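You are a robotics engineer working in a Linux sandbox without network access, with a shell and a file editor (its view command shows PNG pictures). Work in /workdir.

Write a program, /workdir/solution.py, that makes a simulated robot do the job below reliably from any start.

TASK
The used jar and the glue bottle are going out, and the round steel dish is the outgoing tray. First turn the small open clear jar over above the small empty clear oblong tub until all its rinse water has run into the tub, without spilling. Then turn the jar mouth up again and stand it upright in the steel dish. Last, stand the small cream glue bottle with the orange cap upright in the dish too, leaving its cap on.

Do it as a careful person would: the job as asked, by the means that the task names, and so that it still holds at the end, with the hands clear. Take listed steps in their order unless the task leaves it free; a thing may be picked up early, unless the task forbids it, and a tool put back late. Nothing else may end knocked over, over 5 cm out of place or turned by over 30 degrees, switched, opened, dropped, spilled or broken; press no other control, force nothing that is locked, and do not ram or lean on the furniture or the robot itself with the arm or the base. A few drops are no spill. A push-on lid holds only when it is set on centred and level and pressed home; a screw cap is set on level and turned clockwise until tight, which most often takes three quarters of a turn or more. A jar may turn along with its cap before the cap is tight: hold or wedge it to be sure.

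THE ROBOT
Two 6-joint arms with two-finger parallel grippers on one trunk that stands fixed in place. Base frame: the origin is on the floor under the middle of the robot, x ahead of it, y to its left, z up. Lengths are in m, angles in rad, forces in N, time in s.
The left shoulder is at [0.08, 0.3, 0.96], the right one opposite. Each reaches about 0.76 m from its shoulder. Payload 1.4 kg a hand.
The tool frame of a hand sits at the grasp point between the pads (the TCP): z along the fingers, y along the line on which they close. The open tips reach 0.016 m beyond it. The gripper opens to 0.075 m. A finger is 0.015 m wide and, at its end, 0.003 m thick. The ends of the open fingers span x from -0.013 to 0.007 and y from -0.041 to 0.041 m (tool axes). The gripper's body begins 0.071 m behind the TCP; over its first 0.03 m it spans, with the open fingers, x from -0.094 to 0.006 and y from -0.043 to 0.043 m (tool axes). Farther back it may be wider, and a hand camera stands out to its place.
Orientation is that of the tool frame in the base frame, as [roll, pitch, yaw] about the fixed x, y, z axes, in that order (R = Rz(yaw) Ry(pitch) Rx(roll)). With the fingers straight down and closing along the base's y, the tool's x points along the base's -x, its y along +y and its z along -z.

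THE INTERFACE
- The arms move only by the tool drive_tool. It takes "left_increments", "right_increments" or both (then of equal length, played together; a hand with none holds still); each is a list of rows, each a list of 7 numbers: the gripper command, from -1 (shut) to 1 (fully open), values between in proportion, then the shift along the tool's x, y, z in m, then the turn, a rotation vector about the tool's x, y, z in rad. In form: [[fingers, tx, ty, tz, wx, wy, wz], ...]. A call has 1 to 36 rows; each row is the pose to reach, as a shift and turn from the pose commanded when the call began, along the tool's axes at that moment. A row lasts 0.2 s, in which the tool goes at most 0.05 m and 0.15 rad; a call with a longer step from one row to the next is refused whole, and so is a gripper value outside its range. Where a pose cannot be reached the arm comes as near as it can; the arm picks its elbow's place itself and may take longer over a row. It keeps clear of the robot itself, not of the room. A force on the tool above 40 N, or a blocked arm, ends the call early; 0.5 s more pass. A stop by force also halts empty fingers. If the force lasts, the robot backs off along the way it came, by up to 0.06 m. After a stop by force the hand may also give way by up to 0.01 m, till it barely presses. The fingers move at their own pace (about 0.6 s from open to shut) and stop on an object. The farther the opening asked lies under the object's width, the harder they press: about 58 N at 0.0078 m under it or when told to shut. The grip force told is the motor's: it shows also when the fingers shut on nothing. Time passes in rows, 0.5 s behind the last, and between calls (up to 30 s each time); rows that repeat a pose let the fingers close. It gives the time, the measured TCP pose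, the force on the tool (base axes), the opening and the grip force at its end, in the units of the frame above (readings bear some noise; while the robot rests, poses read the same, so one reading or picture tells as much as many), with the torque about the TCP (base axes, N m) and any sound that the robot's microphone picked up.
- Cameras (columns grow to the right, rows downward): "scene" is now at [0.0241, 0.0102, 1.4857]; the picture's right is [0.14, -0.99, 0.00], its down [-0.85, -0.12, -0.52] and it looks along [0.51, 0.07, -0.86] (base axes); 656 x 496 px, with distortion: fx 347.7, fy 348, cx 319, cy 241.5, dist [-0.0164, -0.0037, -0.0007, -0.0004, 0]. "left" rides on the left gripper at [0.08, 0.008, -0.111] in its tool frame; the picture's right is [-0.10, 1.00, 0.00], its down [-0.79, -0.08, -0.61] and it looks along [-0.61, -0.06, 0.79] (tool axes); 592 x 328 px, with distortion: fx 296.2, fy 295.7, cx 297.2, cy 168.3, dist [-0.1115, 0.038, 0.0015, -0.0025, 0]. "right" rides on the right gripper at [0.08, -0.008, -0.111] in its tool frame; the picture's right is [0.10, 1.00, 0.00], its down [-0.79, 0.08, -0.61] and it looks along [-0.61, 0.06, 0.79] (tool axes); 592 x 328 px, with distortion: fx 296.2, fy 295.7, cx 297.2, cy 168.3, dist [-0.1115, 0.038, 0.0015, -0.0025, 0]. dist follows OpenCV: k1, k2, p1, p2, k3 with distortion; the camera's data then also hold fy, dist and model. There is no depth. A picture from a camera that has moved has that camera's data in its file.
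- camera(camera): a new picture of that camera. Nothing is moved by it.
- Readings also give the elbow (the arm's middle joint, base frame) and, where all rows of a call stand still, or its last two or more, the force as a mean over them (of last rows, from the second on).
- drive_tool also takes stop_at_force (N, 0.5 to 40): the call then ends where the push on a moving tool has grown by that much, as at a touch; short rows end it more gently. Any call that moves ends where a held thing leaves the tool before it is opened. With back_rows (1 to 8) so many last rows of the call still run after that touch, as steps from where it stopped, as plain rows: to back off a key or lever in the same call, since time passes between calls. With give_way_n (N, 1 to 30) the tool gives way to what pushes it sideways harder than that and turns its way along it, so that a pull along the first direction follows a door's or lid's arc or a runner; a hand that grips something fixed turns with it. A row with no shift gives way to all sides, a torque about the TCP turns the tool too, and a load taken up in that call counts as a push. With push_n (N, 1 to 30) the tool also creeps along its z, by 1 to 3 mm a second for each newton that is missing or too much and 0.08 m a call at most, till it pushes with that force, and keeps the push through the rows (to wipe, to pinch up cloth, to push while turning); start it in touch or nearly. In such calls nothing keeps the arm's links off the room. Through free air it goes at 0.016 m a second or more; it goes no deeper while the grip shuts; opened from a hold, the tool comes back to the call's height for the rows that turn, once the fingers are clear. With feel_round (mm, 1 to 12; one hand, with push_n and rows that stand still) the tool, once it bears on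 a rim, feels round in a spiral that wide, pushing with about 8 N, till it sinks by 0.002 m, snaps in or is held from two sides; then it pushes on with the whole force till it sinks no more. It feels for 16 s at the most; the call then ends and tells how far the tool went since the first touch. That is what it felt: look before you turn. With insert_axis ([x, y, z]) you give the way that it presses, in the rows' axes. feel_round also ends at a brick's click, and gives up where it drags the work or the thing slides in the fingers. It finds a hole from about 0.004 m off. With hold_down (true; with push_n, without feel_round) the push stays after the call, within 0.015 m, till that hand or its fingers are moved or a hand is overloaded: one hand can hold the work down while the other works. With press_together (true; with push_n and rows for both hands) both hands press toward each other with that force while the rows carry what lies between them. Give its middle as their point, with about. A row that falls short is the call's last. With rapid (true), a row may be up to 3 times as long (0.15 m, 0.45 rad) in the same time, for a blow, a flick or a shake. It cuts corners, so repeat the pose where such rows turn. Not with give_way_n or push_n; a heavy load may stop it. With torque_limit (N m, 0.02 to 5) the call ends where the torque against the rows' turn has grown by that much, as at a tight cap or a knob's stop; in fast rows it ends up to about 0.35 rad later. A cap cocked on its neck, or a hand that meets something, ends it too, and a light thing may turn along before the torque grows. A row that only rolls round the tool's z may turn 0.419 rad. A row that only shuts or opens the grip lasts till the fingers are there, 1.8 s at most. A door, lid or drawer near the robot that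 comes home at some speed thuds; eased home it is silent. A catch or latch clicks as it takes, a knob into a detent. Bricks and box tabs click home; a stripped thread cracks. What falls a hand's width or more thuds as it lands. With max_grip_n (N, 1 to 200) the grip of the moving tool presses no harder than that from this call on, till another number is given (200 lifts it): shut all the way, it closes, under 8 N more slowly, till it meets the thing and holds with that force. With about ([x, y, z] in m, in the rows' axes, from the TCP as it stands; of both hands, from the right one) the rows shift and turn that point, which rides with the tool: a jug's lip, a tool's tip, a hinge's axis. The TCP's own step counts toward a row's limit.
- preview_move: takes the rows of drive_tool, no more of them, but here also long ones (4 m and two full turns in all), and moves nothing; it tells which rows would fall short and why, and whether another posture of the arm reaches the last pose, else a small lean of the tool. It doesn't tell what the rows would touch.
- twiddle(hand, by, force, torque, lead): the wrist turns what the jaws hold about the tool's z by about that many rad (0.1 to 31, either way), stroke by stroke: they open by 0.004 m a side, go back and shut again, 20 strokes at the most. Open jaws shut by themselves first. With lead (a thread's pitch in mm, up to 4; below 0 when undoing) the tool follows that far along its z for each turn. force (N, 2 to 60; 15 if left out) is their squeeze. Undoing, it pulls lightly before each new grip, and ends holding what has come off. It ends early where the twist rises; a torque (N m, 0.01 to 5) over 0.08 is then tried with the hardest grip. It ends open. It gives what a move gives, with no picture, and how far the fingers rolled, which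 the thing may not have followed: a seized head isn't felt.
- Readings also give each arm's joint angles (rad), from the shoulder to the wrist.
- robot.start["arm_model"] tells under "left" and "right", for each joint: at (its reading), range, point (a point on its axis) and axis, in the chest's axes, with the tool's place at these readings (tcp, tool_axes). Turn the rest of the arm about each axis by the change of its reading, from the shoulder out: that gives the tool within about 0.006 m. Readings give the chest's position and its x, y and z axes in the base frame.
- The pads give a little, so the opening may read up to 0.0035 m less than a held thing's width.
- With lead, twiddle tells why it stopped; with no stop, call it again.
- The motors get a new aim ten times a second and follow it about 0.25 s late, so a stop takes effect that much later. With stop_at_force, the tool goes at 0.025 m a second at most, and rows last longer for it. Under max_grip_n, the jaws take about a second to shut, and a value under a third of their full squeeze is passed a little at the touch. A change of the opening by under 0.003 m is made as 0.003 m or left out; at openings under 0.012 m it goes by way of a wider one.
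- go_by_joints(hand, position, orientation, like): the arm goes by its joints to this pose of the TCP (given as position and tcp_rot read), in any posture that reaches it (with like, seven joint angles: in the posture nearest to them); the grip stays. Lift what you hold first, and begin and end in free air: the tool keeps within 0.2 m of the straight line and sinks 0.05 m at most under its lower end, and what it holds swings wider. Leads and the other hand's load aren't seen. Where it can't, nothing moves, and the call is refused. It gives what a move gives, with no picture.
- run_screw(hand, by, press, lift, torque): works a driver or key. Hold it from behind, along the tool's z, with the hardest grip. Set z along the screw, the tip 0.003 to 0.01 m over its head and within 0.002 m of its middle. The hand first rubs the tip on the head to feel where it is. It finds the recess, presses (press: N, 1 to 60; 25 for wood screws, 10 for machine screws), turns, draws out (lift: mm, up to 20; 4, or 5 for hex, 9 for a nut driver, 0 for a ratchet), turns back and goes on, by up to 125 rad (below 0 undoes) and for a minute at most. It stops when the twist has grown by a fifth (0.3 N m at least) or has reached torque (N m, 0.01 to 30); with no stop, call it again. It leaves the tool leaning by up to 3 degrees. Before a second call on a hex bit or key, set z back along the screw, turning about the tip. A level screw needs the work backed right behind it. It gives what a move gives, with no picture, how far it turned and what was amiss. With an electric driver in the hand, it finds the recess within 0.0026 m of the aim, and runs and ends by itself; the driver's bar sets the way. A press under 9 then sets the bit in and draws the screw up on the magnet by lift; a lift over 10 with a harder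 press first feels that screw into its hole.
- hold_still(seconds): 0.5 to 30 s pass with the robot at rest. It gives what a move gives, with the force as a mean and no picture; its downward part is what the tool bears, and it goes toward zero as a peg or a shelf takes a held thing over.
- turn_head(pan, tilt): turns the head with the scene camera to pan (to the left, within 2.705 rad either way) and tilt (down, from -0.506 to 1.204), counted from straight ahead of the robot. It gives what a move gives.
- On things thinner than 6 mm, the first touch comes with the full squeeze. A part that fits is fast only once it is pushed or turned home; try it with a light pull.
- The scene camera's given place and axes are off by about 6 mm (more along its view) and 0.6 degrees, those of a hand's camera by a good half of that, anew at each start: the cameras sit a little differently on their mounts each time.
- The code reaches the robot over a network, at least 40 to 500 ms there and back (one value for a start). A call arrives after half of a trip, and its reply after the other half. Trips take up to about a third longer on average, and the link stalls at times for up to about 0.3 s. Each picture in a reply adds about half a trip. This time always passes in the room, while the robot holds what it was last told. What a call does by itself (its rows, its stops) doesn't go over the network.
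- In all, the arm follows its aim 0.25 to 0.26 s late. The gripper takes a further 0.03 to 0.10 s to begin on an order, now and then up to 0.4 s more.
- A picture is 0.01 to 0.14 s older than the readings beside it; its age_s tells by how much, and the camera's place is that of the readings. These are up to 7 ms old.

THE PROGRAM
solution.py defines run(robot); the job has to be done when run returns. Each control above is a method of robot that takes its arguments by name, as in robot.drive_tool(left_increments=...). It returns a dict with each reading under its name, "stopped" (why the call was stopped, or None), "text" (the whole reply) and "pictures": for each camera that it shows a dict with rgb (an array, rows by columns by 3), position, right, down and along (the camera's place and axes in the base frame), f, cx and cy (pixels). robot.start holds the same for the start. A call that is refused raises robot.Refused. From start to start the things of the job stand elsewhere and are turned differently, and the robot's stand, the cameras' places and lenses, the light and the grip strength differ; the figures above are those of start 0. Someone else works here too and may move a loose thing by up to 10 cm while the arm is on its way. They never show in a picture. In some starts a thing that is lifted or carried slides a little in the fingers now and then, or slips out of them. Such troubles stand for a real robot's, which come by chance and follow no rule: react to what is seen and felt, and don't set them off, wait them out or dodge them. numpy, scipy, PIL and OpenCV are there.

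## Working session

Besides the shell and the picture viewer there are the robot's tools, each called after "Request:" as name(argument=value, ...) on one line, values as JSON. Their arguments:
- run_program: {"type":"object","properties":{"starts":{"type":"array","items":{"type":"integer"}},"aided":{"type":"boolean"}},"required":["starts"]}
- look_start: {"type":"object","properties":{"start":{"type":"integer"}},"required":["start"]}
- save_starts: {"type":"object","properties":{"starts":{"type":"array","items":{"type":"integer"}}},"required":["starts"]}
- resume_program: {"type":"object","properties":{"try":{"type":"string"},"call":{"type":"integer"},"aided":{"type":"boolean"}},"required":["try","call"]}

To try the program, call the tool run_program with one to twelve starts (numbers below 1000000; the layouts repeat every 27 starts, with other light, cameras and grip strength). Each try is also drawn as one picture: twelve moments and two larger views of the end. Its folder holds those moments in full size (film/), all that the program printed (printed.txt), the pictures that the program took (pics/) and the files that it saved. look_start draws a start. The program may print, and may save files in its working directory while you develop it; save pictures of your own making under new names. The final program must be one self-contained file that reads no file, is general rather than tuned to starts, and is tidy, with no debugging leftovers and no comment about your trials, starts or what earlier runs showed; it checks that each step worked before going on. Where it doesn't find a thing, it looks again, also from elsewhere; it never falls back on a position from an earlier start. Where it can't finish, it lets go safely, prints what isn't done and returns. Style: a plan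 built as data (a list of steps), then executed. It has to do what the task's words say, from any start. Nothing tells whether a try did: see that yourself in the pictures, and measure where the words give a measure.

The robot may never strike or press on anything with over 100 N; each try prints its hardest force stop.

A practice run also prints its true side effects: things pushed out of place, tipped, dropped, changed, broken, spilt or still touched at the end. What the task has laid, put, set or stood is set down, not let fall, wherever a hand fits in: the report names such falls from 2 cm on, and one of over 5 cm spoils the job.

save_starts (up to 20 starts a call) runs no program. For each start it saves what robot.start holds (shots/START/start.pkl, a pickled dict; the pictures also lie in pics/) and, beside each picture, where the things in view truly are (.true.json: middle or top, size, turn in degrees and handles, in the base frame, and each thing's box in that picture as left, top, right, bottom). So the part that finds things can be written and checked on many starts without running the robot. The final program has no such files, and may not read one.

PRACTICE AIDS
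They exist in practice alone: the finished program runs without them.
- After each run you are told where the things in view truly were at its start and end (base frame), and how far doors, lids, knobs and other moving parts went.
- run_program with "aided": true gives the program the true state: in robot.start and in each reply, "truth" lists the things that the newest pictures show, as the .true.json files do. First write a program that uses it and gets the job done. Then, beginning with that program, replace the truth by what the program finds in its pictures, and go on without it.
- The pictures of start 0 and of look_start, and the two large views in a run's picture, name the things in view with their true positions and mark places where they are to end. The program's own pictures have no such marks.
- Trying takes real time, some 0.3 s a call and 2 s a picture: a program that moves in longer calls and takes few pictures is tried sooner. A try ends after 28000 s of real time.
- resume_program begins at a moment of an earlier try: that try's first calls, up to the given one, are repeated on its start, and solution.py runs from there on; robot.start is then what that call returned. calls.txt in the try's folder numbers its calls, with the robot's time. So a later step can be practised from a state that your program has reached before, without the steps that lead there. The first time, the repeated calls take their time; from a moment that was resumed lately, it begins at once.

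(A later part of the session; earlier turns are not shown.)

```bash
cd /workdir && cat src/c_eyes.py src/e_plan.py
```

```text
class Eyes:
    """Finds the things on the table, and measures them with the hand camera.
    A place is the middle of a thing's foot and its yaw."""

    def __init__(self, robot, hand):
        self.robot, self.hand = robot, hand
        self.mount = View(robot.start["pictures"]["left"]).within(hand.p, hand.R)
        fingers = OPEN_FINGERS.locate(self.mount, np.zeros(6), (0.008,) * 3 + (0,) * 3, (0.002,) * 3 + (0,) * 3)
        self.lens = self.mount.p - (fingers.foot if fingers else 0)    # where the fingers show the camera to sit
        self.picture = self.mount   # the latest one of the hand camera, in tool axes
        self.head_shift = np.zeros(3)   # of the head camera from its given place
        self.clues = []     # what the calibration goes by

    def from_hand(self, p, R):
        return self.picture.placed(p + R @ self.picture.p, R @ self.picture.R)

    def look(self, load):
        """Take a hand picture, see how the load sits in it, and blank out the fingers and the load."""
        view = View(self.robot.camera(camera="left")["pictures"]["left"])
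        R = view.R @ self.mount.R.T
        self.hand.reading = view.p - R @ self.mount.p, R
        self.picture = view.placed(self.lens, self.mount.R)
        if load:
            self.check_load(load)
        for side in (-1, 1):
            self.picture.hide(finger(np.vstack([FINGER_BACK, FINGER_FACE, FINGER_ENDS]), side, self.hand.width), 0.002)
        self.picture.hide(RACK, 0.002)
        if load and load.name == "jar":
            ring = load.foot + hoop(RING_HEIGHT, 0.0255, count=16)[0] @ load.axes().T
            for piece in zip(ring, np.roll(ring, 1, 0)):
                self.picture.hide(piece, 0.004)
        elif load:
            self.picture.hide(load.foot + np.outer((0.008, 0.105), load.axis), BOTTLE_RADIUS + 0.003)

    def check_load(self, load):
        """Follow a slide in the fingers. Without its water line the jar shows only its ring;
        then its foot is taken to have moved along its axis alone."""
        view = self.picture.within(load.foot, load.axes())
        found = CLOSE_UP[load.name].locate(view, np.zeros(6), (0.009, 0.003, 0.024, 0, rad(3), rad(6)),
                                           (0.0015, 0.0015, 0.004, 0, rad(1.5), rad(1.5)))
        if found is None:
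            return
        foot, axis = found.foot, found.R[:, 2]
        if load.name == "jar":
            load.wet = WATER.match(view, found.pose[None], 1.5)[0][0] > WATER.least
            if not load.wet:
                ring = foot + RING_HEIGHT * axis
                foot = UP * (ring[2] - RING_HEIGHT)
                axis = unit(ring - foot)
        load.foot, load.axis = load.foot + load.axes() @ foot, load.axes() @ axis

    def share_seen(self, name, place, points, R):
        """What share of a thing the hand camera would see from each of these tool points."""
        poses = np.tile(np.r_[place, 0, 0], (len(points), 1))
        poses[:, :3] -= points
        return CLOSE_UP[name].match(self.from_hand(np.zeros(3), R), poses, 3)[1]

    def locate(self, name, place, reach, lean):
        """A sighting, in the latest hand picture, of a thing within reach of this place; or None."""
        shape, view = CLOSE_UP[name], self.from_hand(self.hand.p, self.hand.R)
        pace = 4.5 * np.linalg.norm(place[:3] + UP * shape.pivot - view.p) / view.focal[0]
        spin = rad(3) * (name == "tub")
        return shape.locate(view, np.r_[place, 0, 0], (reach, reach, min(reach, 0.024), 2 * spin, lean, lean),
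                            (pace, pace, min(3 * pace, reach / 2), spin, rad(1.5), rad(1.5)))

    def measure(self, name, place, reach=0.012):
        """The place of a thing near the given one, as the latest hand picture has it, or None."""
        found = self.locate(name, place, reach, rad(1))
        return found and found.pose[:4]

    def calibrate(self, name, places):
        """Like measure, but farther round. The thing stands upright at the place that the head gave
        for it; that tells the wrist's offsets and the head camera's shift, and so corrects all places."""
        found = self.locate(name, places[name], 0.05, rad(3 if self.clues else 7.5))
        if found is None:
            return None
        hand, pivot = self.hand, UP * CLOSE_UP[name].pivot
        in_tool = np.array([found.pose[:3] + pivot - hand.p, found.R[:, 2]]) @ hand.R
        self.clues.append((*hand.reading, in_tool.T, places[name][:3] + pivot - self.head_shift, LEAN_DOUBT[name]))
        read_p, read_R, seen, by_head, doubts = map(np.array, zip(*self.clues))

        def misfit(guess):
            hand.arm.offsets[3:] = guess[:3]
            p, R = hand.arm.true_pose(read_p, read_R)
            spot, up = np.moveaxis(R @ seen, -1, 0)
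            apart = p + spot - by_head - np.r_[guess[3:], 0]
            return np.r_[(apart / (0.004, 0.004, 0.006)).ravel(), (up[:, :2] / doubts[:, None]).ravel(),
                         guess[:3] / rad(2.7), guess[3:] / 0.013]

        best = least_squares(misfit, np.zeros(5), loss="soft_l1", x_scale=0.02).x
        for other, place in places.items():
            places[other] = place + np.r_[best[3:] - self.head_shift[:2], 0, 0]
        hand.arm.offsets[3:], self.head_shift[:2] = best[:3], best[3:]
        return np.r_[hand.p + hand.R @ in_tool[0] - pivot, found.pose[3]]

    def from_head(self, load):
        """A head picture with the arm blanked out."""
        view = View(self.robot.camera(camera="scene")["pictures"]["scene"])
        view.p += self.head_shift
        arm, hand = self.hand.arm, self.hand
        q = arm.posture(hand.p, hand.R)
        joints = [arm.base + UP * 0.06, *arm.chain(q), hand.p - 0.11 * hand.R[:, 2]]
        for link in zip(joints, joints[1:]):
            view.hide(link, 0.055)
        for centre, radius in zip(*arm.balls(q, hand.balls(load))):
            view.hide([centre], radius + 0.015)
        return view

    def survey(self, view, places, names):
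        """Bring the places of these things up to date. One whose place is hidden keeps it;
        one that has left its place is sought on the whole table, and forgotten if it is not found."""
        if "table" not in places:
            corner = TABLE_CORNER.locate(view, np.r_[0.31, 0.25, TABLE_Z, 0, 0, 0], (0.15, 0.15, 0, 0, 0, 0),
                                         (0.006, 0.006, 0, 0, 0, 0), 2.5)
            if corner is None:
                return
            places["table"] = np.r_[corner.foot + (0.004, -0.003, 0), 0]
        corner = places["table"][:3]
        view.balance(corner)
        view.hide(corner + [(0.34, -0.095, 0.01), (0.39, -0.095, 0.01)], 0.025)    # the orange nozzle pack
        for name, shape in FROM_AFAR.items():
            if name in names:
                step = np.array((0.009, 0.009, 0, rad(11), 0, 0) if name == "tub" else (0.005, 0.005, 0, 0, 0, 0))
                found = None
                if name in places:
                    pose = np.r_[places[name], 0, 0]
                    if shape.match(view, pose[None], 2.5)[1][0] < 0.75:
                        continue
                    found = shape.locate(view, pose, step, step, 2.5)
                    del places[name]
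                found = found or shape.locate(view, np.r_[corner + (0.22, -0.19, 0), 0, 0, 0],
                                              (0.22, 0.19, 0, rad(85) * (name == "tub"), 0, 0), step, 2.5)
                if found:
                    places[name] = found.pose[:4]
            if name in places and name != "tub":
                radius, height = {"dish": (0.066, 0.02), "jar": (0.028, 0.065), "bottle": (0.018, 0.1)}[name]
                view.hide(places[name][:3] + np.outer((0.015, height), UP), radius)


# ---------------------------------------------------------------------------- choosing poses

@dataclass
class Kind:
    """How a thing is handled. A pitch over 90 degrees puts the hand camera above the thing."""
    radius: float
    height: float
    grip_height: float
    pitches: tuple
    release: float      # opening of the fingers when it is let go
    off_centre: float   # how far from the middle of the dish it is to stand


KINDS = {
    "jar": Kind(JAR_RADIUS, JAR_HEIGHT, 0.034, (rad(120),), MAX_OPENING, 0.021),
    "bottle": Kind(BOTTLE_RADIUS, BOTTLE_HEIGHT, 0.062, tuple(np.radians([110, 100, 120, 90])), 0.054, 0.037),
}
AZIMUTHS = np.radians(np.arange(-180.0, 180.0, 5.0))
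JOINT_SLACK = rad(5)
MARGIN = 0.03       # kept from everything while the arm goes by its readings alone
SAG = 0.024         # of the stretched arm under its command
FULL_TILTS = np.radians([142, 138, 134])


@dataclass
class Load:
    """A thing in the fingers: the middle of its foot and its upward axis, in tool axes."""
    name: str
    foot: np.ndarray
    axis: np.ndarray
    origin: tuple = None    # the tool's pose when it was taken
    wet: bool = True

    def pitch(self):
        """The pitch of the tool at which the thing is upright."""
        return math.atan2(-self.axis[2], -self.axis[0])

    def axes(self):
        """Axes of the thing: its y is nearest to the line on which the fingers close."""
        across = unit(np.cross((0, 1, 0), self.axis))
        return np.c_[across, np.cross(self.axis, across), self.axis]

    def balls(self):
        kind = KINDS[self.name]
        around = heading(np.linspace(0, 2 * math.pi, 8, endpoint=False)) @ self.axes().T
        balls = [(*(self.foot + h * self.axis), kind.radius)
                 for h in np.linspace(kind.radius, kind.height - kind.radius, 3)]
        for h, r in ((0.007, kind.radius - 0.006), (kind.height - 0.007, 0.6 * kind.radius)):
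            balls += [(*point, 0.007) for point in self.foot + h * self.axis + r * around]
        return np.array(balls)


def best_stance(arm, p, pitch, opening, blocks, lift=0.10):
    """The tool axes with the given pitch that have the most room at point p and above it,
    and a merit: the gap in m, less a little for a joint near its limit."""
    R = tool_rotation(AZIMUTHS, pitch)
    low, high = arm.posture(p, R), arm.posture(p + lift * UP, R)
    slack = np.minimum(arm.slack(low), arm.slack(high))
    usable = np.flatnonzero(slack > JOINT_SLACK)
    if not len(usable):
        return -1.0, None
    balls = hand_balls(opening)
    gap = np.minimum(clearance(arm, low[usable], balls, blocks), clearance(arm, high[usable], balls, blocks))
    merit = 0.02 * np.tanh(gap / 0.02) + 0.001 * np.tanh(gap / 0.05) - 0.006 * np.exp(-slack[usable] / rad(8))
    return merit.max(), R[usable[merit.argmax()]]


def dish_stance(arm, places, name, spot, pitch, grip_height):
    """The best stance for setting a thing down at a spot in the dish. The rim counts as a
    little lower than it is, since the fingers always pass close over it."""
    blocks = obstacles(places, without=(name, "dish"))
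    blocks.append(drum(places["dish"], DISH_RADIUS, TABLE_Z + DISH_HEIGHT - 0.006, hole=DISH_RADIUS - 0.006))
    return best_stance(arm, np.r_[spot[:2], DISH_FLOOR_Z + grip_height], pitch, KINDS[name].release, blocks, 0.08)


def bottle_spot(places):
    """The middle of the room that the jar leaves on the dish's floor."""
    away = (places["dish"] - places["jar"])[:2]
    off = np.linalg.norm(away)
    along = np.clip((JAR_RADIUS - off + DISH_FLOOR_RADIUS) / 2, 0.03, DISH_FLOOR_RADIUS - BOTTLE_RADIUS - 0.002)
    return places["dish"][:2] + away / max(off, 1e-6) * along


def jar_side(arm, places, pitch, grip_height):
    """The way from the middle of the dish to the jar's spot that suits both set-downs best."""
    def merit(angle):
        spot = places["dish"][:2] + KINDS["jar"].off_centre * heading(angle)[:2]
        after = {**places, "jar": np.r_[spot, DISH_FLOOR_Z, 0]}
        jar = dish_stance(arm, places, "jar", spot, pitch, grip_height)[0]
        bottle = max(dish_stance(arm, after, "bottle", bottle_spot(after), tilt, KINDS["bottle"].grip_height)[0]
                     - view_cost(tilt) for tilt in KINDS["bottle"].pitches)
        return min(jar, bottle) + 0.2 * (jar + bottle)
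    return heading(max(AZIMUTHS[::3], key=merit))[:2]


def view_cost(pitch):
    """A small handicap for a pitch at which the hand camera sees the thing from the side."""
    return 0.005 * (1 - math.cos(rad(110) - pitch))


def column(arm, p, R, level):
    """Postures from a pose straight up to a level, as far as the joints allow."""
    q = arm.posture(np.linspace(p, p + UP * max(level - p[2], 0), 9), R)
    slack = arm.slack(q)
    return q[np.logical_and.accumulate(slack >= min(slack[0], rad(1)))]


def route(arm, start, goal, balls, blocks):
    """Postures from pose start to pose goal: straight up, across by the joints, straight down,
    no higher than it takes to keep the margin."""
    best = (-math.inf, None)
    for level in min(start[0][2], goal[0][2]) + np.arange(0, 0.2, 0.015):
        rise, fall = column(arm, *start, level), column(arm, *goal, level)[::-1]
        across = np.linspace(rise[-1], fall[0], 25)
        gap = clearance(arm, across, balls, blocks).min()
        if gap > best[0] + 0.002:
            best = (gap, np.vstack([rise, across, fall]))
        if gap > MARGIN:
            break
    if best[0] < 0.004:
        raise Trouble("no free way for the arm")
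    return best[1]


def vantages(arm, p, R, balls, blocks):
    """The free tool points round and above p."""
    points = p + UP * 0.03 + lattice((0.09, 0.09, 0.03), (0.03,) * 3)
    q = arm.posture(points, R)
    return points[(arm.slack(q) > JOINT_SLACK) & (clearance(arm, q, balls, blocks) > MARGIN)]


def pour_rotations(arm, tub, swing=0.0, first_pitch=rad(50), last_pitch=0.0):
    """Tool axes for a pour: the wrist rolls the jar over sideways while it pitches up."""
    s = np.linspace(0, 1, 31)
    bearing = math.atan2(*(tub[:2] - arm.base[:2])[::-1])
    return tool_rotation(bearing + swing * (1 - s), first_pitch + (last_pitch - first_pitch) * s ** 1.3, 0.0,
                         rad(105) * np.maximum(1 - 1.2 * s, 0))


def pour_points(arm, tub, load, R, balls, blocks):
    """The commanded points that keep the jar's lip over the middle of the tub, as low as is safe,
    while the tool turns through R; and a cost, which is endless if the arm can't do that."""
    axis = R @ load.axis
    tilt = np.arccos(axis[:, 2])
    lip = R @ load.foot + JAR_HEIGHT * axis + NECK_RADIUS * unit(axis * axis[:, 2:] - UP)
    p = np.c_[tub[:2] - lip[:, :2] - 0.006 * axis[:, :2], -lip[:, 2]]
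    heights = TABLE_Z + TUB_HEIGHT + np.arange(0.03, 0.19, 0.006)
    columns = p[:, None] + heights[:, None] * UP
    fits = ((arm.slack(arm.posture(columns + SAG * UP, R[:, None])) > JOINT_SLACK)
            & (clearance(arm, arm.posture(columns, R[:, None]), balls, blocks) > MARGIN))
    height = np.pad(heights[fits.argmax(1)], 3, "edge")
    height = np.convolve(np.lib.stride_tricks.sliding_window_view(height, 3).max(1), np.ones(5) / 5, "valid")
    p[:, 2] += height + SAG
    q = arm.posture(p, R)
    if not fits.any(1).all() or arm.slack(q).min() < rad(2) or tilt[0] > rad(68):
        return p, math.inf
    flowing, bend = (tilt > rad(75)) & (tilt < rad(120)), arm.joints(q)[:, 2].min()
    return p, height[flowing].mean() + 0.02 * tilt[0] + 0.15 * math.exp(-bend / rad(12))


def pour_path(arm, tub, load, balls, blocks):
    """The best tool points and axes that turn the jar from a safe lean to upside down."""
    for full_tilt in FULL_TILTS:
        paths = []
        for swing, first_pitch in itertools.product(np.radians([0, -20, 20, -40]), np.radians([50, 40, 30, 20])):
            R = pour_rotations(arm, tub, swing, first_pitch, math.pi - full_tilt - math.asin(-load.axis[2]))
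            p, cost = pour_points(arm, tub, load, R, balls, blocks)
            paths.append((cost + 0.01 * abs(swing), p, R))
        cost, p, R = min(paths, key=lambda path: path[0])
        if cost < math.inf:
            return p, R
    raise Trouble("the tub is out of reach for pouring")
```

```bash
cd /workdir && cat src/f_job.py src/z_rec.py build.sh
```

```text
# ---------------------------------------------------------------------------- the job

class Job:
    """The steps of the plan. Each can be begun again after trouble."""

    def __init__(self, robot):
        self.robot, self.hand = robot, Hand(robot)
        self.arm, self.eyes = self.hand.arm, Eyes(robot, self.hand)
        self.home = self.aside = (self.hand.p + 0.08 * UP, self.hand.R)    # aside: out of the head's view
        self.places = {}
        self.seats = {}     # of the things that stand in the dish, the place counted from the dish's
        self.load = None

    # -------- moving

    def balls(self):
        return self.hand.balls(self.load)

    def blocks(self):
        return obstacles(self.places, without=[self.load.name] if self.load else [])

    def travel(self, p, R):
        goal = p, self.arm.within_limits(p, R)
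        self.hand.follow(*self.arm.pose(route(self.arm, self.hand.aim, goal, self.balls(), self.blocks())))

    def rise(self):
        """Lift the hand and its load above everything that stands on the table."""
        balls = self.balls()
        lowest = (self.hand.p[2] + balls[:, :3] @ self.hand.R[2] - balls[:, 3]).min()
        if lowest < CLEAR_Z:
            self.hand.shift(UP * (CLEAR_Z - lowest), 0.08)

    # -------- looking

    def loose(self):
        """The things that should stand on the table."""
        return [name for name in FROM_AFAR if name not in self.seats and not (self.load and self.load.name == name)]

    def survey(self, view=None):
        self.eyes.survey(view or self.eyes.from_head(self.load), self.places, self.loose())
        if "dish" in self.places:
            self.places.update({name: self.places["dish"] + seat for name, seat in self.seats.items()})

    def find(self, *names):
        """Make sure that the places of these things are known: look with the head at
        several angles, with the arm out of the way, and then with the hand camera."""
        def missing():
            return [name for name in ("table", *names) if name not in self.places]

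        for pan, tilt in HEAD_ANGLES:
            if missing():
                self.robot.turn_head(pan=pan, tilt=tilt)
                self.survey()
            if missing() and "table" in self.places:
                self.travel(*self.aside)
        for x, y in LOOKOUTS:
            if missing() and "table" in self.places:
                R = tool_rotation(0.0, rad(110))
                self.travel(self.places["table"][:3] + (x, y, 0.26), R)
                self.eyes.look(self.load)
                self.survey(self.eyes.from_hand(self.hand.p, self.hand.R))
        if missing():
            raise Trouble(f"the {missing()[0]} is not to be seen")

    def sight(self, name, p, R):
        """Go to a point near p from which the hand camera sees the thing well, and measure it."""
        place, points = self.places[name], vantages(self.arm, p, R, self.balls(), self.blocks())
        for _ in range(2):
            if not len(points):
                break
            merit = self.eyes.share_seen(name, place, points, R) - 3 * np.linalg.norm(points - p, axis=1)
            point = points[merit.argmax()]
            self.travel(point, R)
            self.watch()
            self.eyes.look(self.load)
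            seen = self.eyes.calibrate(name, self.places)
            if seen is not None:
                return seen
            points = points[np.linalg.norm(points - point, axis=1) > 0.04]
        del self.places[name]
        raise Trouble(f"the hand camera does not find the {name}")

    def watch(self):
        """See with the head that nothing has been moved since it last looked."""
        now = dict(self.places)
        self.eyes.survey(self.eyes.from_head(self.load), now, self.loose())
        for name in now.keys() & self.places.keys():
            if np.linalg.norm((now[name] - self.places[name])[:2]) > 0.015:
                raise Trouble(f"the {name} has been moved")

    def check(self, name, seen):
        """Measure a thing again from where the hand now is, unless it is out of sight."""
        self.eyes.look(self.load)
        if self.eyes.share_seen(name, seen, [self.hand.p], self.hand.R)[0] < 0.3:
            return seen
        seen = self.eyes.measure(name, seen)
        if seen is None:
            raise Trouble(f"the {name} is no longer where it was")
        return seen

    def come_down(self, name, seen, goal, heights):
        """Lower the hand by stations toward the pose that goal gives for a thing's measured place."""
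        for height in heights:
            for _ in range(3):
                p, R = goal(seen)
                self.hand.reach(p + height * UP, R)
                seen = self.check(name, seen)
                if np.linalg.norm((goal(seen)[0] - self.hand.p)[:2]) < 0.003 + 0.06 * height:
                    break
            miss = goal(seen)[0] + height * UP - self.hand.p
            if np.linalg.norm(miss[:2]) > 0.006 + 0.06 * height or abs(miss[2]) > 0.012:
                raise Trouble(f"the hand does not settle over the {name}")
        return seen

    # -------- handling

    def grasp_axes(self, name):
        """The tool axes for a grasp; for the bottle, with a pitch that suits the dish as well."""
        kind, blocks = KINDS[name], obstacles(self.places, without=[name])
        options = []
        for pitch in kind.pitches:
            merit, R = best_stance(self.arm, self.places[name][:3] + UP * kind.grip_height, pitch, MAX_OPENING, blocks)
            if self.seats:
                spot = bottle_spot(self.places)
                merit = min(merit, dish_stance(self.arm, self.places, name, spot, pitch, kind.grip_height)[0])
            options.append((merit - view_cost(pitch), R))
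        merit, R = max(options, key=lambda option: option[0])
        if merit < -0.004:
            raise Trouble(f"there is no room to grasp the {name}")
        return R

    def holds(self, name):
        return abs(self.hand.width - 2 * KINDS[name].radius) < 0.006

    def take(self, name):
        if self.load:
            return
        self.find(name, "dish")
        kind = KINDS[name]
        R = self.grasp_axes(name)
        grip = UP * kind.grip_height + 0.003 * unit(R[:, 0] * (1, 1, 0))    # the pads lie behind the tool point
        self.hand.grip(MAX_OPENING)
        seen = self.sight(name, self.places[name][:3] + grip + 0.10 * UP, R)
        seen = self.come_down(name, seen, lambda place: (place[:3] + grip, R), (0.10, 0.045, 0))
        foot, axis = (np.array([seen[:3] - self.hand.p, UP]) @ self.hand.R) * (1, 0, 1)
        self.hand.grip(0, GRIP_FORCE)
        if not self.holds(name):
            self.hand.grip(MAX_OPENING)
            raise Trouble(f"the fingers missed the {name}")
        self.load = Load(name, foot, unit(axis), (self.hand.p, self.hand.R))
        self.rise()
        self.aside = self.hand.aim
        self.eyes.look(self.load)
        if not self.holds(name):
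            raise Trouble(f"the {name} slid in the fingers")

    def pour(self):
        self.take("jar")
        self.find("tub")
        tub = self.places["tub"]
        seen = self.sight("tub", tub[:3] + 0.17 * UP, pour_rotations(self.arm, tub)[0])
        for _ in range(3):
            foot, tub = self.load.foot, (seen + self.places["tub"]) / 2
            points, rotations = pour_path(self.arm, tub, self.load, self.balls(), self.blocks())
            self.travel(points[0], rotations[0])
            self.watch()
            seen = self.check("tub", seen)
            if np.linalg.norm(self.load.foot - foot) < 0.005 and np.linalg.norm((seen - tub)[:2]) < 0.012:
                break
        else:
            raise Trouble("the jar does not come to lie over the tub")
        self.hand.follow(points, rotations, spin=0.35, dwell=15)
        tilt = math.acos((self.hand.R @ self.load.axis)[2])
        self.hand.follow(points[::-1], rotations[::-1])
        self.travel(*self.aside)
        self.eyes.look(self.load)
        if tilt < FULL_TILTS[-1] - rad(5) or self.load.wet:
            raise Trouble("there is still water in the jar")

    def set_down(self, z):
        """Lower the load in small steps till it bears, which should be with the tool at height z; let go."""
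        free = min(self.hand.lag()[2], -0.002)
        for _ in range(16):
            before = self.hand.p[2]
            self.hand.shift(-0.0035 * UP, 0.03)
            pressed = free - self.hand.lag()[2]
            if before - self.hand.p[2] < 0.0012 and pressed > (0.003 if self.hand.p[2] < z + 0.007 else 0.008):
                break
        if abs(self.hand.p[2] - z) > 0.02:
            raise Trouble(f"the {self.load.name} does not come to stand")
        self.hand.shift(max(pressed, 0.003) * UP, 0.03)
        self.hand.grip(KINDS[self.load.name].release)
        self.load, self.aside = None, self.home
        self.hand.shift(0.11 * UP, 0.08)

    def stand(self, name):
        if name not in self.seats:
            self.take(name)
            self.find("dish")
            load, places = self.load, self.places
            grip_height = -load.foot @ load.axis
            if name == "jar":
                seat = KINDS[name].off_centre * jar_side(self.arm, places, load.pitch(), grip_height)
            else:
                seat = bottle_spot(places) - places["dish"][:2]
            stance = dish_stance(self.arm, places, name, places["dish"][:2] + seat, load.pitch(), grip_height)[1]
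            if stance is None:
                raise Trouble("the dish is out of reach")
            seat = np.r_[seat, DISH_FLOOR_Z - TABLE_Z, 0]

            def goal(dish):
                return (dish + seat)[:3] - self.hand.R @ load.foot, uprighting(stance @ load.axis) @ stance

            R = goal(places["dish"])[1]
            seen = self.sight("dish", (places["dish"] + seat)[:3] - R @ load.foot + 0.10 * UP, R)
            seen = self.come_down("dish", seen, goal, (0.10, 0.05, 0.015))
            self.set_down(goal(seen)[0][2])
            self.seats[name] = seat
            self.places[name] = self.places["dish"] + seat
        self.confirm(name)

    def confirm(self, name):
        """See that a thing stands upright in the dish, and note where."""
        dish = self.sight("dish", self.hand.aim[0], self.hand.aim[1])
        seen = self.eyes.measure(name, dish + self.seats[name], 0.015)
        if seen is None:
            raise Trouble(f"the {name} is not seen to stand in the dish")
        self.seats[name] = np.r_[(seen - dish)[:2], self.seats[name][2:]]
        self.places[name] = self.places["dish"] + self.seats[name]

    def withdraw(self):
        self.travel(*self.home)

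    # -------- after trouble

    def recover(self):
        """Open fingers that have lost their load, get out of the way and look at the table again."""
        self.hand.read(self.robot.hold_still(seconds=0.5))
        if self.load and self.hand.width < KINDS[self.load.name].radius:
            self.load, self.aside = None, self.home
            self.hand.grip(MAX_OPENING)
        self.rise()
        self.travel(*self.aside)
        self.survey()

    def give_up(self):
        """Stand what is held where it was taken from, and draw the arm back."""
        if self.load:
            p, R = self.load.origin
            self.travel(p + 0.13 * UP, R)
            self.hand.reach(p + 0.03 * UP, R)
            self.set_down(p[2])
        self.withdraw()


HEAD_ANGLES = [(0.2, 1.0), (0.35, 0.9), (0.05, 1.1), (0.2, 1.0)]
LOOKOUTS = [(0.08, -0.1), (0.08, -0.26), (0.22, -0.18)]      # from the table's corner
CLEAR_Z = TABLE_Z + 0.13
GRIP_FORCE = 45.0
ATTEMPTS = 4

PLAN = [
    ("find the things", Job.find, "jar", "tub", "dish", "bottle"),
    ("take the jar", Job.take, "jar"),
    ("empty the jar into the tub", Job.pour),
    ("stand the jar in the dish", Job.stand, "jar"),
    ("take the glue bottle", Job.take, "bottle"),
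    ("stand the glue bottle in the dish", Job.stand, "bottle"),
    ("draw the hand back", Job.withdraw),
]


def succeeds(robot, what, action, *arguments):
    try:
        action(*arguments)
    except (Trouble, robot.Refused) as trouble:
        print(f"Trouble while trying to {what}: {trouble}")
        return False
    return True


def run(robot):
    job = Job(robot)
    for index, (what, step, *arguments) in enumerate(PLAN):
        for _ in range(ATTEMPTS):
            if succeeds(robot, what, step, job, *arguments):
                break
            succeeds(robot, "recover", job.recover)
        else:
            succeeds(robot, "let go safely", job.give_up)
            print("Not done:", "; ".join(step[0] for step in PLAN[index:]))
            return
    print("Done: the jar is emptied and stands in the dish with the glue bottle.")


import pickle as _pk, builtins as _bi, time as _tm
def print(*a, **k):
    with open('notes.txt', 'a') as f: _bi.print(*a, file=f)
_NAMES = {'silica gel jar': 'jar', 'small glue bottle': 'bottle', 'dry box': 'tub', 'nut dish': 'dish'}
class Rec:
    """practice recorder"""
    def __init__(self, robot):
        self.r, self.start, self.Refused, self.n, self.last, self.seen, self.calls = robot, robot.start, robot.Refused, 0, robot.start, {}, 0
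        self.log, self.stack, self.job, self.pend = [], [], None, None
        self.note(robot.start)
    def note(self, rep):
        for t in rep.get('truth', []):
            if t['name'] in _NAMES:
                n = _NAMES[t['name']]
                c = np.array(t.get('centre', t.get('top'))); o = self.seen.get(n)
                held = self.job and self.job.load and self.job.load.name == n
                if o is not None and np.linalg.norm(c - o) > 0.0025 and not held: print('   * moved', n, o, '->', c, 'tilt', t.get('tilt'), 'call', self.calls)
                self.seen[n] = c
    def __getattr__(self, name):
        f = getattr(self.r, name)
        def call(**k):
            rep = f(**k); self.calls += 1
            self.note(rep)
            if 'left_position' in rep:
                self.last = rep
                self.log.append((self.calls, name, k, {a: b for a, b in rep.items() if a != 'pictures'}))
                if rep.get('stopped'): print('   * stopped', self.calls, rep['stopped'])
                for line in rep['text'].split('\n'):
                    if 'sound' in line or 'heard' in line: print('   * ', self.calls, line[:200])
            if name == 'camera':
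                self.n += 1; j = self.job
                state = dict(places=dict(j.places), seats=dict(j.seats), load=j.load and (j.load.name, j.load.foot, j.load.axis), aim=j.hand.aim, offsets=j.arm.offsets.copy(), shift=j.eyes.head_shift.copy())
                _pk.dump({'pictures': rep['pictures'], 'truth': rep.get('truth'), 'tag': '/'.join(self.stack), 'call': self.calls, 'state': state,
                          'read': {a: b for a, b in self.last.items() if a not in ('pictures', 'truth', 'arm_model')}}, open(f"p{self.n:03d}_{k['camera']}.pkl", 'wb'))
            return rep
        return call
_REC = None
def _mm(v): return np.round(np.asarray(v) * 1000).astype(int)
def _wrap(cls, name, after=None, tag=True):
    f = getattr(cls, name)
    def g(self, *a, **k):
        if tag: _REC.stack.append(name + (':' + a[0] if a and isinstance(a[0], str) else ''))
        try: out = f(self, *a, **k)
        finally:
            if tag: _REC.stack.pop()
        if after: after(self, out, *a, **k)
        return out
    setattr(cls, name, g)
_scores = []
_locate = Shape.locate
def _loc(self, *a, **k):
    least, self.least = self.least, -9
    try: s = _locate(self, *a, **k)
    finally: self.least = least
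    _scores.append(s.score)
    return s if s.score >= least else None
Shape.locate = _loc
def _measured(self, out, name, place, *a):
    tr = _REC.seen.get(name); cal = isinstance(place, dict)
    if cal: place = place[name]
    print(f"  {_REC.calls:3d} p{_REC.n:03d} {'/'.join(_REC.stack):44s} {name} sc {_scores[-1]:.2f}", 'NONE' if out is None else
          f"d {_mm((out - place)[:3])} rel {_mm(out[:3] - self.hand.p)}" + (f" true-app {_mm(tr[:2] - out[:2])}" if tr is not None else ''), 'lag', _mm(self.hand.lag()),
          f"off {np.degrees(self.hand.arm.offsets[3:]).round(1)} sh {_mm(self.head_shift[:2])}" if cal else '')
def _loaded(self, out, load):
    print(f"  {_REC.calls:3d} p{_REC.n:03d}    load sc {_scores[-1]:.2f} grip {_mm(-load.foot @ load.axes())} pitch {180 - math.degrees(math.asin(-load.axis[2])):.0f} side {math.degrees(load.axis[1]):.0f} wet {load.wet} {getattr(self, '_w', 0):.2f} w {self.hand.width}")
_match = Shape.match
def _m(self, view, poses, pixels):
    out = _match(self, view, poses, pixels)
    if self is WATER: _REC.job.eyes._w = out[0][0]
    return out
Shape.match = _m
_survey = Eyes.survey
def _sv(self, view, places, names):
    _scores.clear(); _survey(self, view, places, names)
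    print(f"  {_REC.calls:3d} p{_REC.n:03d} survey", np.round(_scores, 2), {n: (_mm(places[n][:2] - _REC.seen[n][:2]).tolist() if n in _REC.seen else _mm(places[n][:2]).tolist()) if n in places else None for n in names})
Eyes.survey = _sv
_wrap(Eyes, 'measure', _measured, False); _wrap(Eyes, 'calibrate', _measured, False); _wrap(Eyes, 'check_load', _loaded, False)
for _n in ('take', 'pour', 'stand', 'confirm', 'sight', 'watch', 'come_down', 'recover', 'find', 'give_up'): _wrap(Job, _n)
_wrap(Job, 'grasp_axes', lambda s, o, n: print('  grasp', n, round(math.degrees(math.atan2(-o[2, 2], -o[2, 0]))), 'az', round(math.degrees(math.atan2(-o[0, 1], o[1, 1])))))
_grip = Hand.grip
def _g(self, opening, *a):
    if _REC.stack and _REC.stack[-1] == 'set_down': print('  release at', _mm(self.p[2] - _REC.z), 'lag', _mm(self.lag()))
    _grip(self, opening, *a)
Hand.grip = _g
_sd = Job.set_down
def _s(self, z): _REC.z = z; _sd(self, z)
Job.set_down = _s; _wrap(Job, 'set_down')
_init = Job.__init__
def _i(self, robot): _init(self, robot); _REC.job = self
Job.__init__ = _i
PLAN = [(w, getattr(Job, f.__name__), *a) for w, f, *a in PLAN]
_run = run
def run(robot):
    global _REC
    np.set_printoptions(precision=4, suppress=True, linewidth=200)
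    _REC = Rec(robot); t0 = _tm.process_time()
    try: _run(_REC)
    finally:
        print('cpu', round(_tm.process_time() - t0), 'calls', _REC.calls, 'seats', {k: _mm(v[:2]).tolist() for k, v in _REC.job.seats.items()}, 'true', {k: _mm(_REC.seen[k][:2] - _REC.seen['dish'][:2]).tolist() for k in ('jar', 'bottle') if k in _REC.seen and 'dish' in _REC.seen})
        _pk.dump((_REC.log, {a: b for a, b in robot.start.items() if a != 'pictures'}), open('log.pkl', 'wb'))
#!/bin/bash
cd /workdir/src; out=../solution.py; : > $out
for f in "$@"; do cat $f.py >> $out; done
python3 -m py_compile $out && wc -l $out
```

```bash
cd /workdir && ls runs | tail -30 && for f in sm.py sd.py pr.py t26.py dl.py dv.py t17.py lg.py; do echo "=== $f"; cat $f; done
```

```text
010_start3
010_start5
010_start6
010_start7
010_start8
010_start9
011_start10
011_start11
011_start2
011_start9
012_start2
013_start2
014_start0
014_start10
014_start14
014_start16
014_start6
014_start7
015_start1
015_start12
015_start13
015_start17
015_start21
015_start3
015_start5
015_start8
016_start12
016_start17
016_start5
016_start8
=== sm.py
"""short summary of recorded runs"""
import sys,glob,re,numpy as np
for run in sum([sorted(glob.glob('runs/'+g)) for g in sys.argv[1].split(',')],[]):
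    L=open(run+'/notes.txt').read().split('\n');sc={};grips=[]
    for l in L:
        m=re.search(r'p\d+ (\S+) +(\w+) sc ([-\d.]+)',l)
        if m: sc.setdefault(('c-' if 'confirm' in m[1] and m[2]!='dish' else '')+m[2],[]).append(float(m[3]))
        m=re.search(r'load sc ([-\d.]+) grip \[ *(-?\d+) +(-?\d+) +(-?\d+)\] pitch (\d+).* w ([\d.]+)',l)
        if m: k='L'+('j' if float(m[6])>.045 else 'b');sc.setdefault(k,[]).append(float(m[1]));grips.append(int(m[4]))
    print('==',run[5:],' '.join(f'{k} {min(v):.2f}' for k,v in sc.items()),'|',' '.join(l.split('grasp ')[1] for l in L if l.startswith('  grasp ')),'| grips',*grips)
    for l in L:
        if re.search(r'\*|Trouble|NONE|Not done|cpu',l): print('   ',l.strip()[:150])
=== sd.py
"""true state of the things around each release"""
import sys,pickle,glob,numpy as np
from t17 import data
np.set_printoptions(precision=1,suppress=True,linewidth=220)
N={'silica gel jar':'jar','small glue bottle':'bottle'}
for run in sum([sorted(glob.glob('runs/'+g)) for g in sys.argv[1].split(',')],[]):
    log,st=pickle.load(open(run+'/log.pkl','rb'));lag={c:(a-p)*1000 for c,J,m,prev,p,a in data(run)[1]}
    for i,(c,n,k,r) in enumerate(log):
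        if n=='drive_tool' and k['left_increments'][0][0]>0 and i and log[i-1][3]['left_grip_width']<.07 and log[i-1][3]['left_grasp_force']>10:
            name='jar' if log[i-1][3]['left_grip_width']>.045 else 'bottle';o=[]
            for c2,n2,k2,r2 in log[i-9:i+2]:
                t=[x for x in r2.get('truth',[]) if N.get(x['name'])==name]
                if t and c2 in lag: o.append(f"{'|' if c2==c else ''}{(t[0]['centre'][2]-(.798 if name=='jar' else .809))*1000:.0f}/{t[0]['tilt']}/{lag[c2][2]:.0f}")
            print(run[5:],name,c,' '.join(o))
=== pr.py
"""true place of the jar's lip over the tub at the end of the pour"""
from dv import *
D=np.degrees
np.set_printoptions(precision=0)
for run in sum([sorted(glob.glob('runs/'+g)) for g in sys.argv[1].split(',')],[]):
    log,st=pickle.load(open(run+'/log.pkl','rb'));o=run[5:].ljust(15);tub=None;last=None
    for i,(c,n,k,r) in enumerate(log):
        T={t['name']:t for t in r.get('truth',[])};tub=T.get('dry box',tub)
        if 'silica gel jar' in T and T['silica gel jar']['tilt']>125 and k.get('left_increments',[0,1])[-1]==k.get('left_increments',[0,1])[-2]: last=T['silica gel jar'],r,tub
    if last:
        t,r,tub=last;R=Rotation.from_euler('xyz',r['left_tcp_rot']).as_matrix();ax=R@(.5,0,-.866);ax=unit(ax*(1,1,0))*np.sin(rad(t['tilt']))+UP*np.cos(rad(t['tilt']))
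        lip=t['centre']+.044*ax+NECK_RADIUS*unit(ax*ax[2]-UP)-np.r_[tub['centre'][:2],.801]
        o+=f" tilt {t['tilt']:3d} lip {str(lip*1000):17s} across {(lip@turn(2,rad(tub['yaw'])))[1]*1000:4.0f}"
    print(o)
=== t26.py
"""true motion of held things in the fingers: along-axis / across position, tilt residual"""
from t21 import *
np.set_printoptions(precision=0)
O=pickle.load(open('offsets.pkl','rb'))
for run in sum([sorted(glob.glob('runs/'+g)) for g in sys.argv[1].split(',')],[]):
    arm,rows=gather(run)
    if run in O: x=O[run];fk=lambda J:(lambda p,R:(p+x[6:9],R))(*arm.pose(unjoint(J+x[:6])))
    else:
        arm.offsets=pickle.load(open(sorted(glob.glob(run+'/p*pkl'))[-1],'rb'))['state']['offsets'];fk=lambda J:arm.true_pose(*arm.pose(unjoint(J)))
    for h in sorted({r[0] for r in rows}):
        rr=[r for r in rows if r[0]==h];p,R=fk(rr[0][2]);ax=R.T@UP*(1,0,1);ax=unit(ax);ac=np.cross((0,1,0),ax);o=[];last=None
        for _,c,J,C,t,name in rr:
            p,R=fk(J);d=R.T@(C-p);pt=D(np.arccos((R@ax)[2]));v=np.array([d@ac*1000,d@ax*1000,t-pt])
            if last is None or np.abs(v-last).max()>2.5: o.append(f"{c}:{v[0]:.0f},{v[1]:.0f},t{t}({pt:.0f})");last=v
        print(run[5:],name,' '.join(o))
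=== dl.py
"""draw the load estimate"""
from dv import *
ims=[]
for f in sys.argv[1:]:
    f=glob.glob('runs/'+f+'*')[0];r,h,e,ld=replay(f);v=View(r['pictures']['left']).placed(e.lens,e.mount.R);old=copy.copy(ld);e.look(ld)
    S=CLOSE_UP[ld.name];print(f,(e.lens-e.mount.p)*1000,ld.foot*1000,ld.axis)
    ims.append(draw(r['pictures']['left'],v,[(S,old.foot,old.axes(),(0,0,255)),(S,ld.foot,ld.axes(),(0,255,0))],(140,0,460,328),1.5,f[5:-9]))
cv2.imwrite('v/a.png',np.vstack([np.hstack(ims[i:i+3]+[ims[0]*0]*(3-len(ims[i:i+3]))) for i in range(0,len(ims),3)]))
=== dv.py
"""offline replay helpers"""
exec(''.join(open(f'/workdir/src/{f}.py').read() for f in ['a_head','b_arm','c_see','c_shapes','d_hand','c_eyes','e_plan']))
import pickle,sys,glob,functools,time,types
from mont import mont
from lay import truth_places
np.set_printoptions(precision=3,suppress=True,linewidth=220)
cv2.setNumThreads(1)
class Fake:
    def __init__(s,start): s.start=start;s.pic=None
    def camera(s,camera): return {'pictures':s.pic}
@functools.cache
def rig(run):
    st=pickle.load(open(run+'/log.pkl','rb'))[1]
    if 'pictures' not in st:
        st['pictures']=pickle.load(open(f"shots/{run.split('start')[1]}/start.pkl",'rb'))['pictures']
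    f=Fake(st);h=Hand(f);return f,h,Eyes(f,h)
def replay(file):
    r=pickle.load(open(file,'rb'));f,h,e=rig(file.rsplit('/',1)[0]);f.pic=r['pictures'];h.read(r['read']);r['file']=file
    ld=r['state']['load'];ld=ld and Load(*ld);h.arm.offsets=r['state'].get('offsets',np.zeros(6));e.head_shift=r['state'].get('shift',np.zeros(3))
    return r,h,e,ld
def draw(pic,v,items,box,sc,label):
    x0,y0,x1,y1=box;im=pic['rgb'][...,::-1].copy();im[np.isnan(v.cues[...,0])]//=3
    im=cv2.resize(cv2.convertScaleAbs(im[y0:y1,x0:x1],alpha=1.3),None,fx=sc,fy=sc,interpolation=cv2.INTER_CUBIC if sc>1 else cv2.INTER_AREA)
    for shape,foot,R,col in items:
        eye=((v.p-foot)@R)[None]
        for e in shape.edges:
            p,n,w=e.seen_from(eye);p=p.reshape(-1,3)[w[0]>0]
            for u in (v.project(foot+p@R.T)-(x0,y0)+.5)*sc-.5:
                if np.abs(u).max()<1e4: cv2.circle(im,tuple(np.round(u).astype(int).tolist()),1,col,-1)
    cv2.putText(im,label,(4,12),0,.4,(0,255,255),1);return im
=== t17.py
from dv import *
D=np.degrees
def data(run):
    log,st=pickle.load(open(run+'/log.pkl','rb'));arm=Arm(st)
    rd=lambda r:(np.array(r['left_position']),Rotation.from_euler('xyz',r['left_tcp_rot']).as_matrix())
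    aim=rd(st);out=[];prev=arm.joints(arm.posture(*aim))
    for c,n,k,r in log:
        if n!='drive_tool': continue
        rows=np.array(k['left_increments']);p0,R0=aim
        P=p0+rows[:,1:4]@R0.T;R=R0@Rotation.from_rotvec(rows[:,4:]).as_matrix()
        J=arm.joints(arm.posture(np.vstack([p0,P]),np.concatenate([[R0],R])));aim=(P[-1],R[-1])
        if r['stopped']: aim=rd(r);prev=arm.joints(arm.posture(*aim));continue
        m=arm.joints(arm.posture(*rd(r)))
        out.append((c,J,m,prev,rd(r)[0],aim[0]));prev=m
    return arm,out
if __name__=='__main__':
    arm,out=data(sys.argv[1])
    for c,J,m,prev,p,a in out:
        print(c,'move',D(J[-1]-J[0]).round(1),'lag',D(J[-1]-m).round(2),((a-p)*1000).round())
=== lg.py
import sys,pickle,numpy as np
np.set_printoptions(precision=4,suppress=True,linewidth=220)
log,st=pickle.load(open(sys.argv[1]+'/log.pkl','rb'))
a,b=int(sys.argv[2]),int(sys.argv[3])
for c,n,k,r in log:
    if a<=c<=b:
        rows=k.get('left_increments',[[0]*7])
        print(c,n[:5],len(rows),np.round(rows[-1],4),f"t{r['time']} p{r['left_position']} rot{r['left_tcp_rot']} F{r['left_ft_force']} w{r['left_grip_width']} g{r['left_grasp_force']}",(r['stopped'] or '')[:30])
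```

```bash
cd /workdir && ls runs/016_start12 && cat runs/016_start12/notes.txt; cat runs/016_start12/printed.txt
```

```text
calls.txt
film
film.png
log.pkl
notes.txt
p001_scene.pkl
p002_scene.pkl
p003_left.pkl
p004_left.pkl
p005_left.pkl
p006_left.pkl
p007_left.pkl
p008_scene.pkl
p009_left.pkl
p010_scene.pkl
p011_left.pkl
p012_left.pkl
p013_scene.pkl
p014_left.pkl
p015_left.pkl
p016_left.pkl
p017_left.pkl
p018_scene.pkl
p019_left.pkl
p020_scene.pkl
p021_left.pkl
p022_left.pkl
p023_left.pkl
p024_left.pkl
p025_left.pkl
p026_scene.pkl
p027_left.pkl
p028_left.pkl
p029_left.pkl
p030_left.pkl
p031_left.pkl
p032_left.pkl
p033_scene.pkl
p034_left.pkl
pics
printed.txt
solution.py
    2 p001 survey [0.85 0.42 0.47 0.48 0.5 ] {'dish': [5, 9], 'jar': [9, 4], 'bottle': [7, 2], 'tub': [8, 5]}
  grasp jar 120 az 95
    5 p002 survey [0.42 0.5  0.5 ] {'dish': [6, 9], 'jar': [9, 4], 'bottle': [7, 1], 'tub': [8, 5]}
    6 p003 take:jar/sight:jar                           jar sc 0.37 d [0 0 1] rel [ -12   24 -129] true-app [-3  2] lag [-1 -2 -6] off [ 5.2 -1.9  1.3] sh [-5 -6]
    9 p004 take:jar/come_down:jar                       jar sc 0.39 d [0 3 3] rel [   2    6 -129] true-app [-3 -2] lag [ 3  1 10] 
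   12 p005 take:jar/come_down:jar                       jar sc 0.39 d [-1  1 -4] rel [  0   3 -82] true-app [-3 -2] lag [-2  1 -7] 
   14 p006 take:jar/come_down:jar                       jar sc 0.34 d [1 0 2] rel [  1   3 -31] true-app [-4 -3] lag [-2  1 -7] 
   17 p007    load sc 0.37 grip [ 0  0 54] pitch 119 side 1 wet True 0.37 w 0.0614
   19 p008 survey [0.38 0.5 ] {'dish': [0, 8], 'bottle': [1, -4], 'tub': [4, 0]}
   20 p009    load sc 0.30 grip [-1  0 50] pitch 119 side 1 wet False 0.07 w 0.0614
   20 p009 pour/sight:tub                               tub sc 0.46 d [ 2  0 -2] rel [ -54   26 -226] true-app [-6  2] lag [ 3 -3  5] off [ 5.5 -1.8  0.6] sh [-4 -6]
   22 p010 survey [0.37 0.48 0.42] {'dish': [1, 4], 'bottle': [3, -5], 'tub': [5, -1]}
   23 p011    load sc 0.29 grip [ 0  0 50] pitch 120 side 1 wet False 0.14 w 0.0614
   23 p011 pour                                         tub sc 0.35 d [ 0 -1  3] rel [ -39  -13 -155] true-app [-6  3] lag [ 5 -1 17] 
   28 p012    load sc 0.29 grip [-1  1 45] pitch 119 side 0 wet False 0.02 w 0.0612
   31 p013 survey [] {'dish': [2, 3], 'bottle': [3, -5], 'tub': [4, -1]}
   32 p014    load sc 0.26 grip [-1  0 51] pitch 118 side 1 wet False 0.05 w 0.0612
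   32 p014 stand:jar/sight:dish                         dish sc 0.37 d [ 3 -3  0] rel [  18   11 -153] true-app [-6  1] lag [0 1 5] off [ 5.4 -1.7  1. ] sh [-3 -8]
   35 p015    load sc 0.26 grip [-1  0 53] pitch 119 side 1 wet False 0.07 w 0.0612
   35 p015 stand:jar/come_down:dish                     dish sc 0.36 d [-2  1  2] rel [  12   16 -164] true-app [-4  0] lag [ 3 -2  7] 
   38 p016    load sc 0.26 grip [-1  0 52] pitch 118 side 1 wet False 0.04 w 0.0612
   38 p016 stand:jar/come_down:dish                     dish sc 0.37 d [-1 -1 -2] rel [  13   13 -118] true-app [-2  2] lag [ 0  1 -2] 
   40 p017    load sc 0.25 grip [-2  0 51] pitch 118 side 1 wet False 0.05 w 0.0612
   40 p017 stand:jar/come_down:dish                     dish sc 0.39 d [ 0  1 -2] rel [ 13  16 -85] true-app [-2  0] lag [-1  2 -3] 
  release at 6 lag [-2  2 -4]
   50 p018 survey [] {'dish': [3, 2], 'bottle': [4, -6], 'tub': [6, -3]}
   51 p019 stand:jar/confirm:jar/sight:dish             dish sc 0.42 d [-1  1 -2] rel [  14   15 -172] true-app [-2 -3] lag [ 1 -2  6] off [ 5.5 -1.7  0.8] sh [-3 -7]
   51 p019 stand:jar/confirm:jar                        jar sc 0.30 d [ 5  0 15] rel [   5    1 -143] true-app [-2 -1] lag [ 1 -2  6] 
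  grasp bottle 90 az 90
   54 p020 survey [0.41 0.5 ] {'dish': [3, 4], 'bottle': [4, -6], 'tub': [5, -2]}
   55 p021 take:bottle/sight:bottle                     bottle sc 0.36 d [ -2  12 -18] rel [  -3   17 -180] true-app [-1 -7] lag [0 1 1] off [ 5.7 -1.4  0.5] sh [-4 -6]
   57 p022 take:bottle/come_down:bottle                 bottle sc 0.39 d [ 0 -2  3] rel [  -1    0 -160] true-app [-1 -5] lag [-1  0  0] 
   62 p023 take:bottle/come_down:bottle                 bottle sc 0.36 d [ 1 -2  5] rel [   1    1 -102] true-app [-1 -3] lag [ 1 -2 -1] 
   65 p024 take:bottle/come_down:bottle                 bottle sc 0.27 d [0 1 3] rel [  2   4 -57] true-app [-2 -5] lag [-2 -1 -2] 
   68 p025    load sc 0.37 grip [ 2  0 57] pitch 91 side -1 wet True 0.05 w 0.0332
   70 p026 survey [0.28 0.27] {'dish': None, 'tub': [4, -1]}
   71 p027    load sc 0.32 grip [-6  5 67] pitch 95 side -5 wet True 0.05 w 0.033
   71 p027 stand:bottle/sight:dish                      dish sc 0.37 d [-2 -8  2] rel [   5   16 -199] true-app [1 5] lag [ 0 -2  0] off [ 5.6 -1.7  0.7] sh [-4 -7]
   74 p028    load sc 0.28 grip [-4  2 61] pitch 94 side -2 wet True 0.05 w 0.033
   74 p028 stand:bottle/come_down:dish                  dish sc 0.31 d [-1  1  2] rel [ -18  -30 -180] true-app [2 5] lag [1 1 4] 
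   77 p029    load sc 0.30 grip [-14   5  72] pitch 92 side -2 wet True 0.05 w 0.033
   77 p029 stand:bottle/come_down:dish                  dish sc 0.31 d [-3 -2 -1] rel [ -18  -35 -124] true-app [5 7] lag [-1 -1 -3] 
   * moved jar [0.364 0.086 0.798] -> [0.36  0.078 0.798] tilt 0 call 78
   81 p030    load sc 0.31 grip [-5  5 65] pitch 94 side -3 wet True 0.05 w 0.033
   81 p030 stand:bottle/come_down:dish                  dish sc 0.35 d [ 5  4 -1] rel [   0  -17 -136] true-app [-1  3] lag [ 3 -4  8] 
   84 p031    load sc 0.31 grip [ 3  2 58] pitch 93 side -3 wet True 0.05 w 0.033
   84 p031 stand:bottle/come_down:dish                  dish sc 0.32 d [-1 -1 -1] rel [ -16  -28 -130] true-app [0 4] lag [ 2 -1  0] 
   87 p032    load sc 0.32 grip [ 2  0 57] pitch 91 side -1 wet True 0.05 w 0.033
   87 p032 stand:bottle/come_down:dish                  dish sc 0.29 d [0 0 0] rel [-19 -36 -86] true-app [1 4] lag [-1  0 -2] 
  release at -6 lag [-3  1 -3]
  100 p033 survey [0.37] {'dish': [2, 2], 'tub': [4, -3]}
  101 p034 stand:bottle/confirm:bottle/sight:dish       dish sc 0.31 d [-1 -6  1] rel [  12   -9 -168] true-app [-1  5] lag [-1 -2  2] off [ 5.5 -1.9  1. ] sh [-4 -8]
  101 p034 stand:bottle/confirm:bottle                  bottle sc 0.49 d [-5 -3 -1] rel [  28   20 -155] true-app [0 3] lag [-1 -2  2] 
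Done: the jar is emptied and stands in the dish with the glue bottle.
cpu 20 calls 102 seats {'jar': [-10, -15], 'bottle': [16, 29]} true {'jar': [-14, -25], 'bottle': [17, 27]}
```

```bash
cd /workdir && export OMP_NUM_THREADS=1 OPENBLAS_NUM_THREADS=1; python3 dl.py 016_start12/p025 016_start12/p027 016_start12/p029 016_start12/p030 016_start12/p009 016_start12/p007; python3 t26.py '016_*'
```

```text
runs/016_start12/p025_left.pkl [ 3.654 -1.202 -2.47 ] [ 1.187  0.913 56.797] [ 0.008 -0.022 -1.   ]
runs/016_start12/p027_left.pkl [ 3.654 -1.202 -2.47 ] [-3.498  0.101 67.782] [-0.044 -0.08  -0.996]
runs/016_start12/p029_left.pkl [ 3.654 -1.202 -2.47 ] [-12.54   -3.174  72.822] [-0.017 -0.028 -0.999]
runs/016_start12/p030_left.pkl [ 3.654 -1.202 -2.47 ] [-6.552 -0.83  64.624] [ 0.022 -0.058 -0.998]
runs/016_start12/p009_left.pkl [ 3.654 -1.202 -2.47 ] [-25.071  -0.947  43.484] [ 0.489  0.012 -0.872]
runs/016_start12/p007_left.pkl [ 3.654 -1.202 -2.47 ] [-26.762  -1.022  46.479] [ 0.492  0.022 -0.87 ]
016_start12 jar 15:2,12,t0(0) 16:0,-14,t1(3) 18:1,-10,t42(41) 24:5,-9,t135(137) 26:-2,-7,t40(42) 27:-2,-11,t4(1) 29:1,-12,t3(3) 37:1,-10,t4(1)
016_start12 bottle 66:-1,6,t0(0) 72:-4,4,t3(3) 76:-2,5,t4(4) 83:-4,5,t3(4) 86:-1,5,t3(3)
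016_start17 jar 17:2,11,t0(0) 20:6,10,t40(40) 26:4,12,t64(65) 37:7,12,t2(2) 42:4,13,t2(3)
016_start17 bottle 66:4,-5,t0(0) 82:7,-6,t3(4)
016_start5 jar 19:8,13,t0(2) 22:8,12,t42(41) 25:6,15,t48(47) 28:5,15,t139(136) 30:2,15,t49(48) 31:1,13,t7(2) 34:2,11,t7(9) 38:5,7,t8(10) 46:2,7,t8(10)
016_start5 bottle 68:7,-3,t0(0) 71:5,-6,t2(2) 74:2,-6,t2(2) 85:5,-5,t2(2)
016_start8 jar 17:9,13,t0(1) 20:9,7,t41(40) 26:4,15,t141(141) 28:8,10,t50(49) 29:7,13,t1(1) 31:10,10,t1(1)
016_start8 bottle 69:4,-4,t0(0) 72:9,-6,t1(1) 92:11,-6,t2(1)
```

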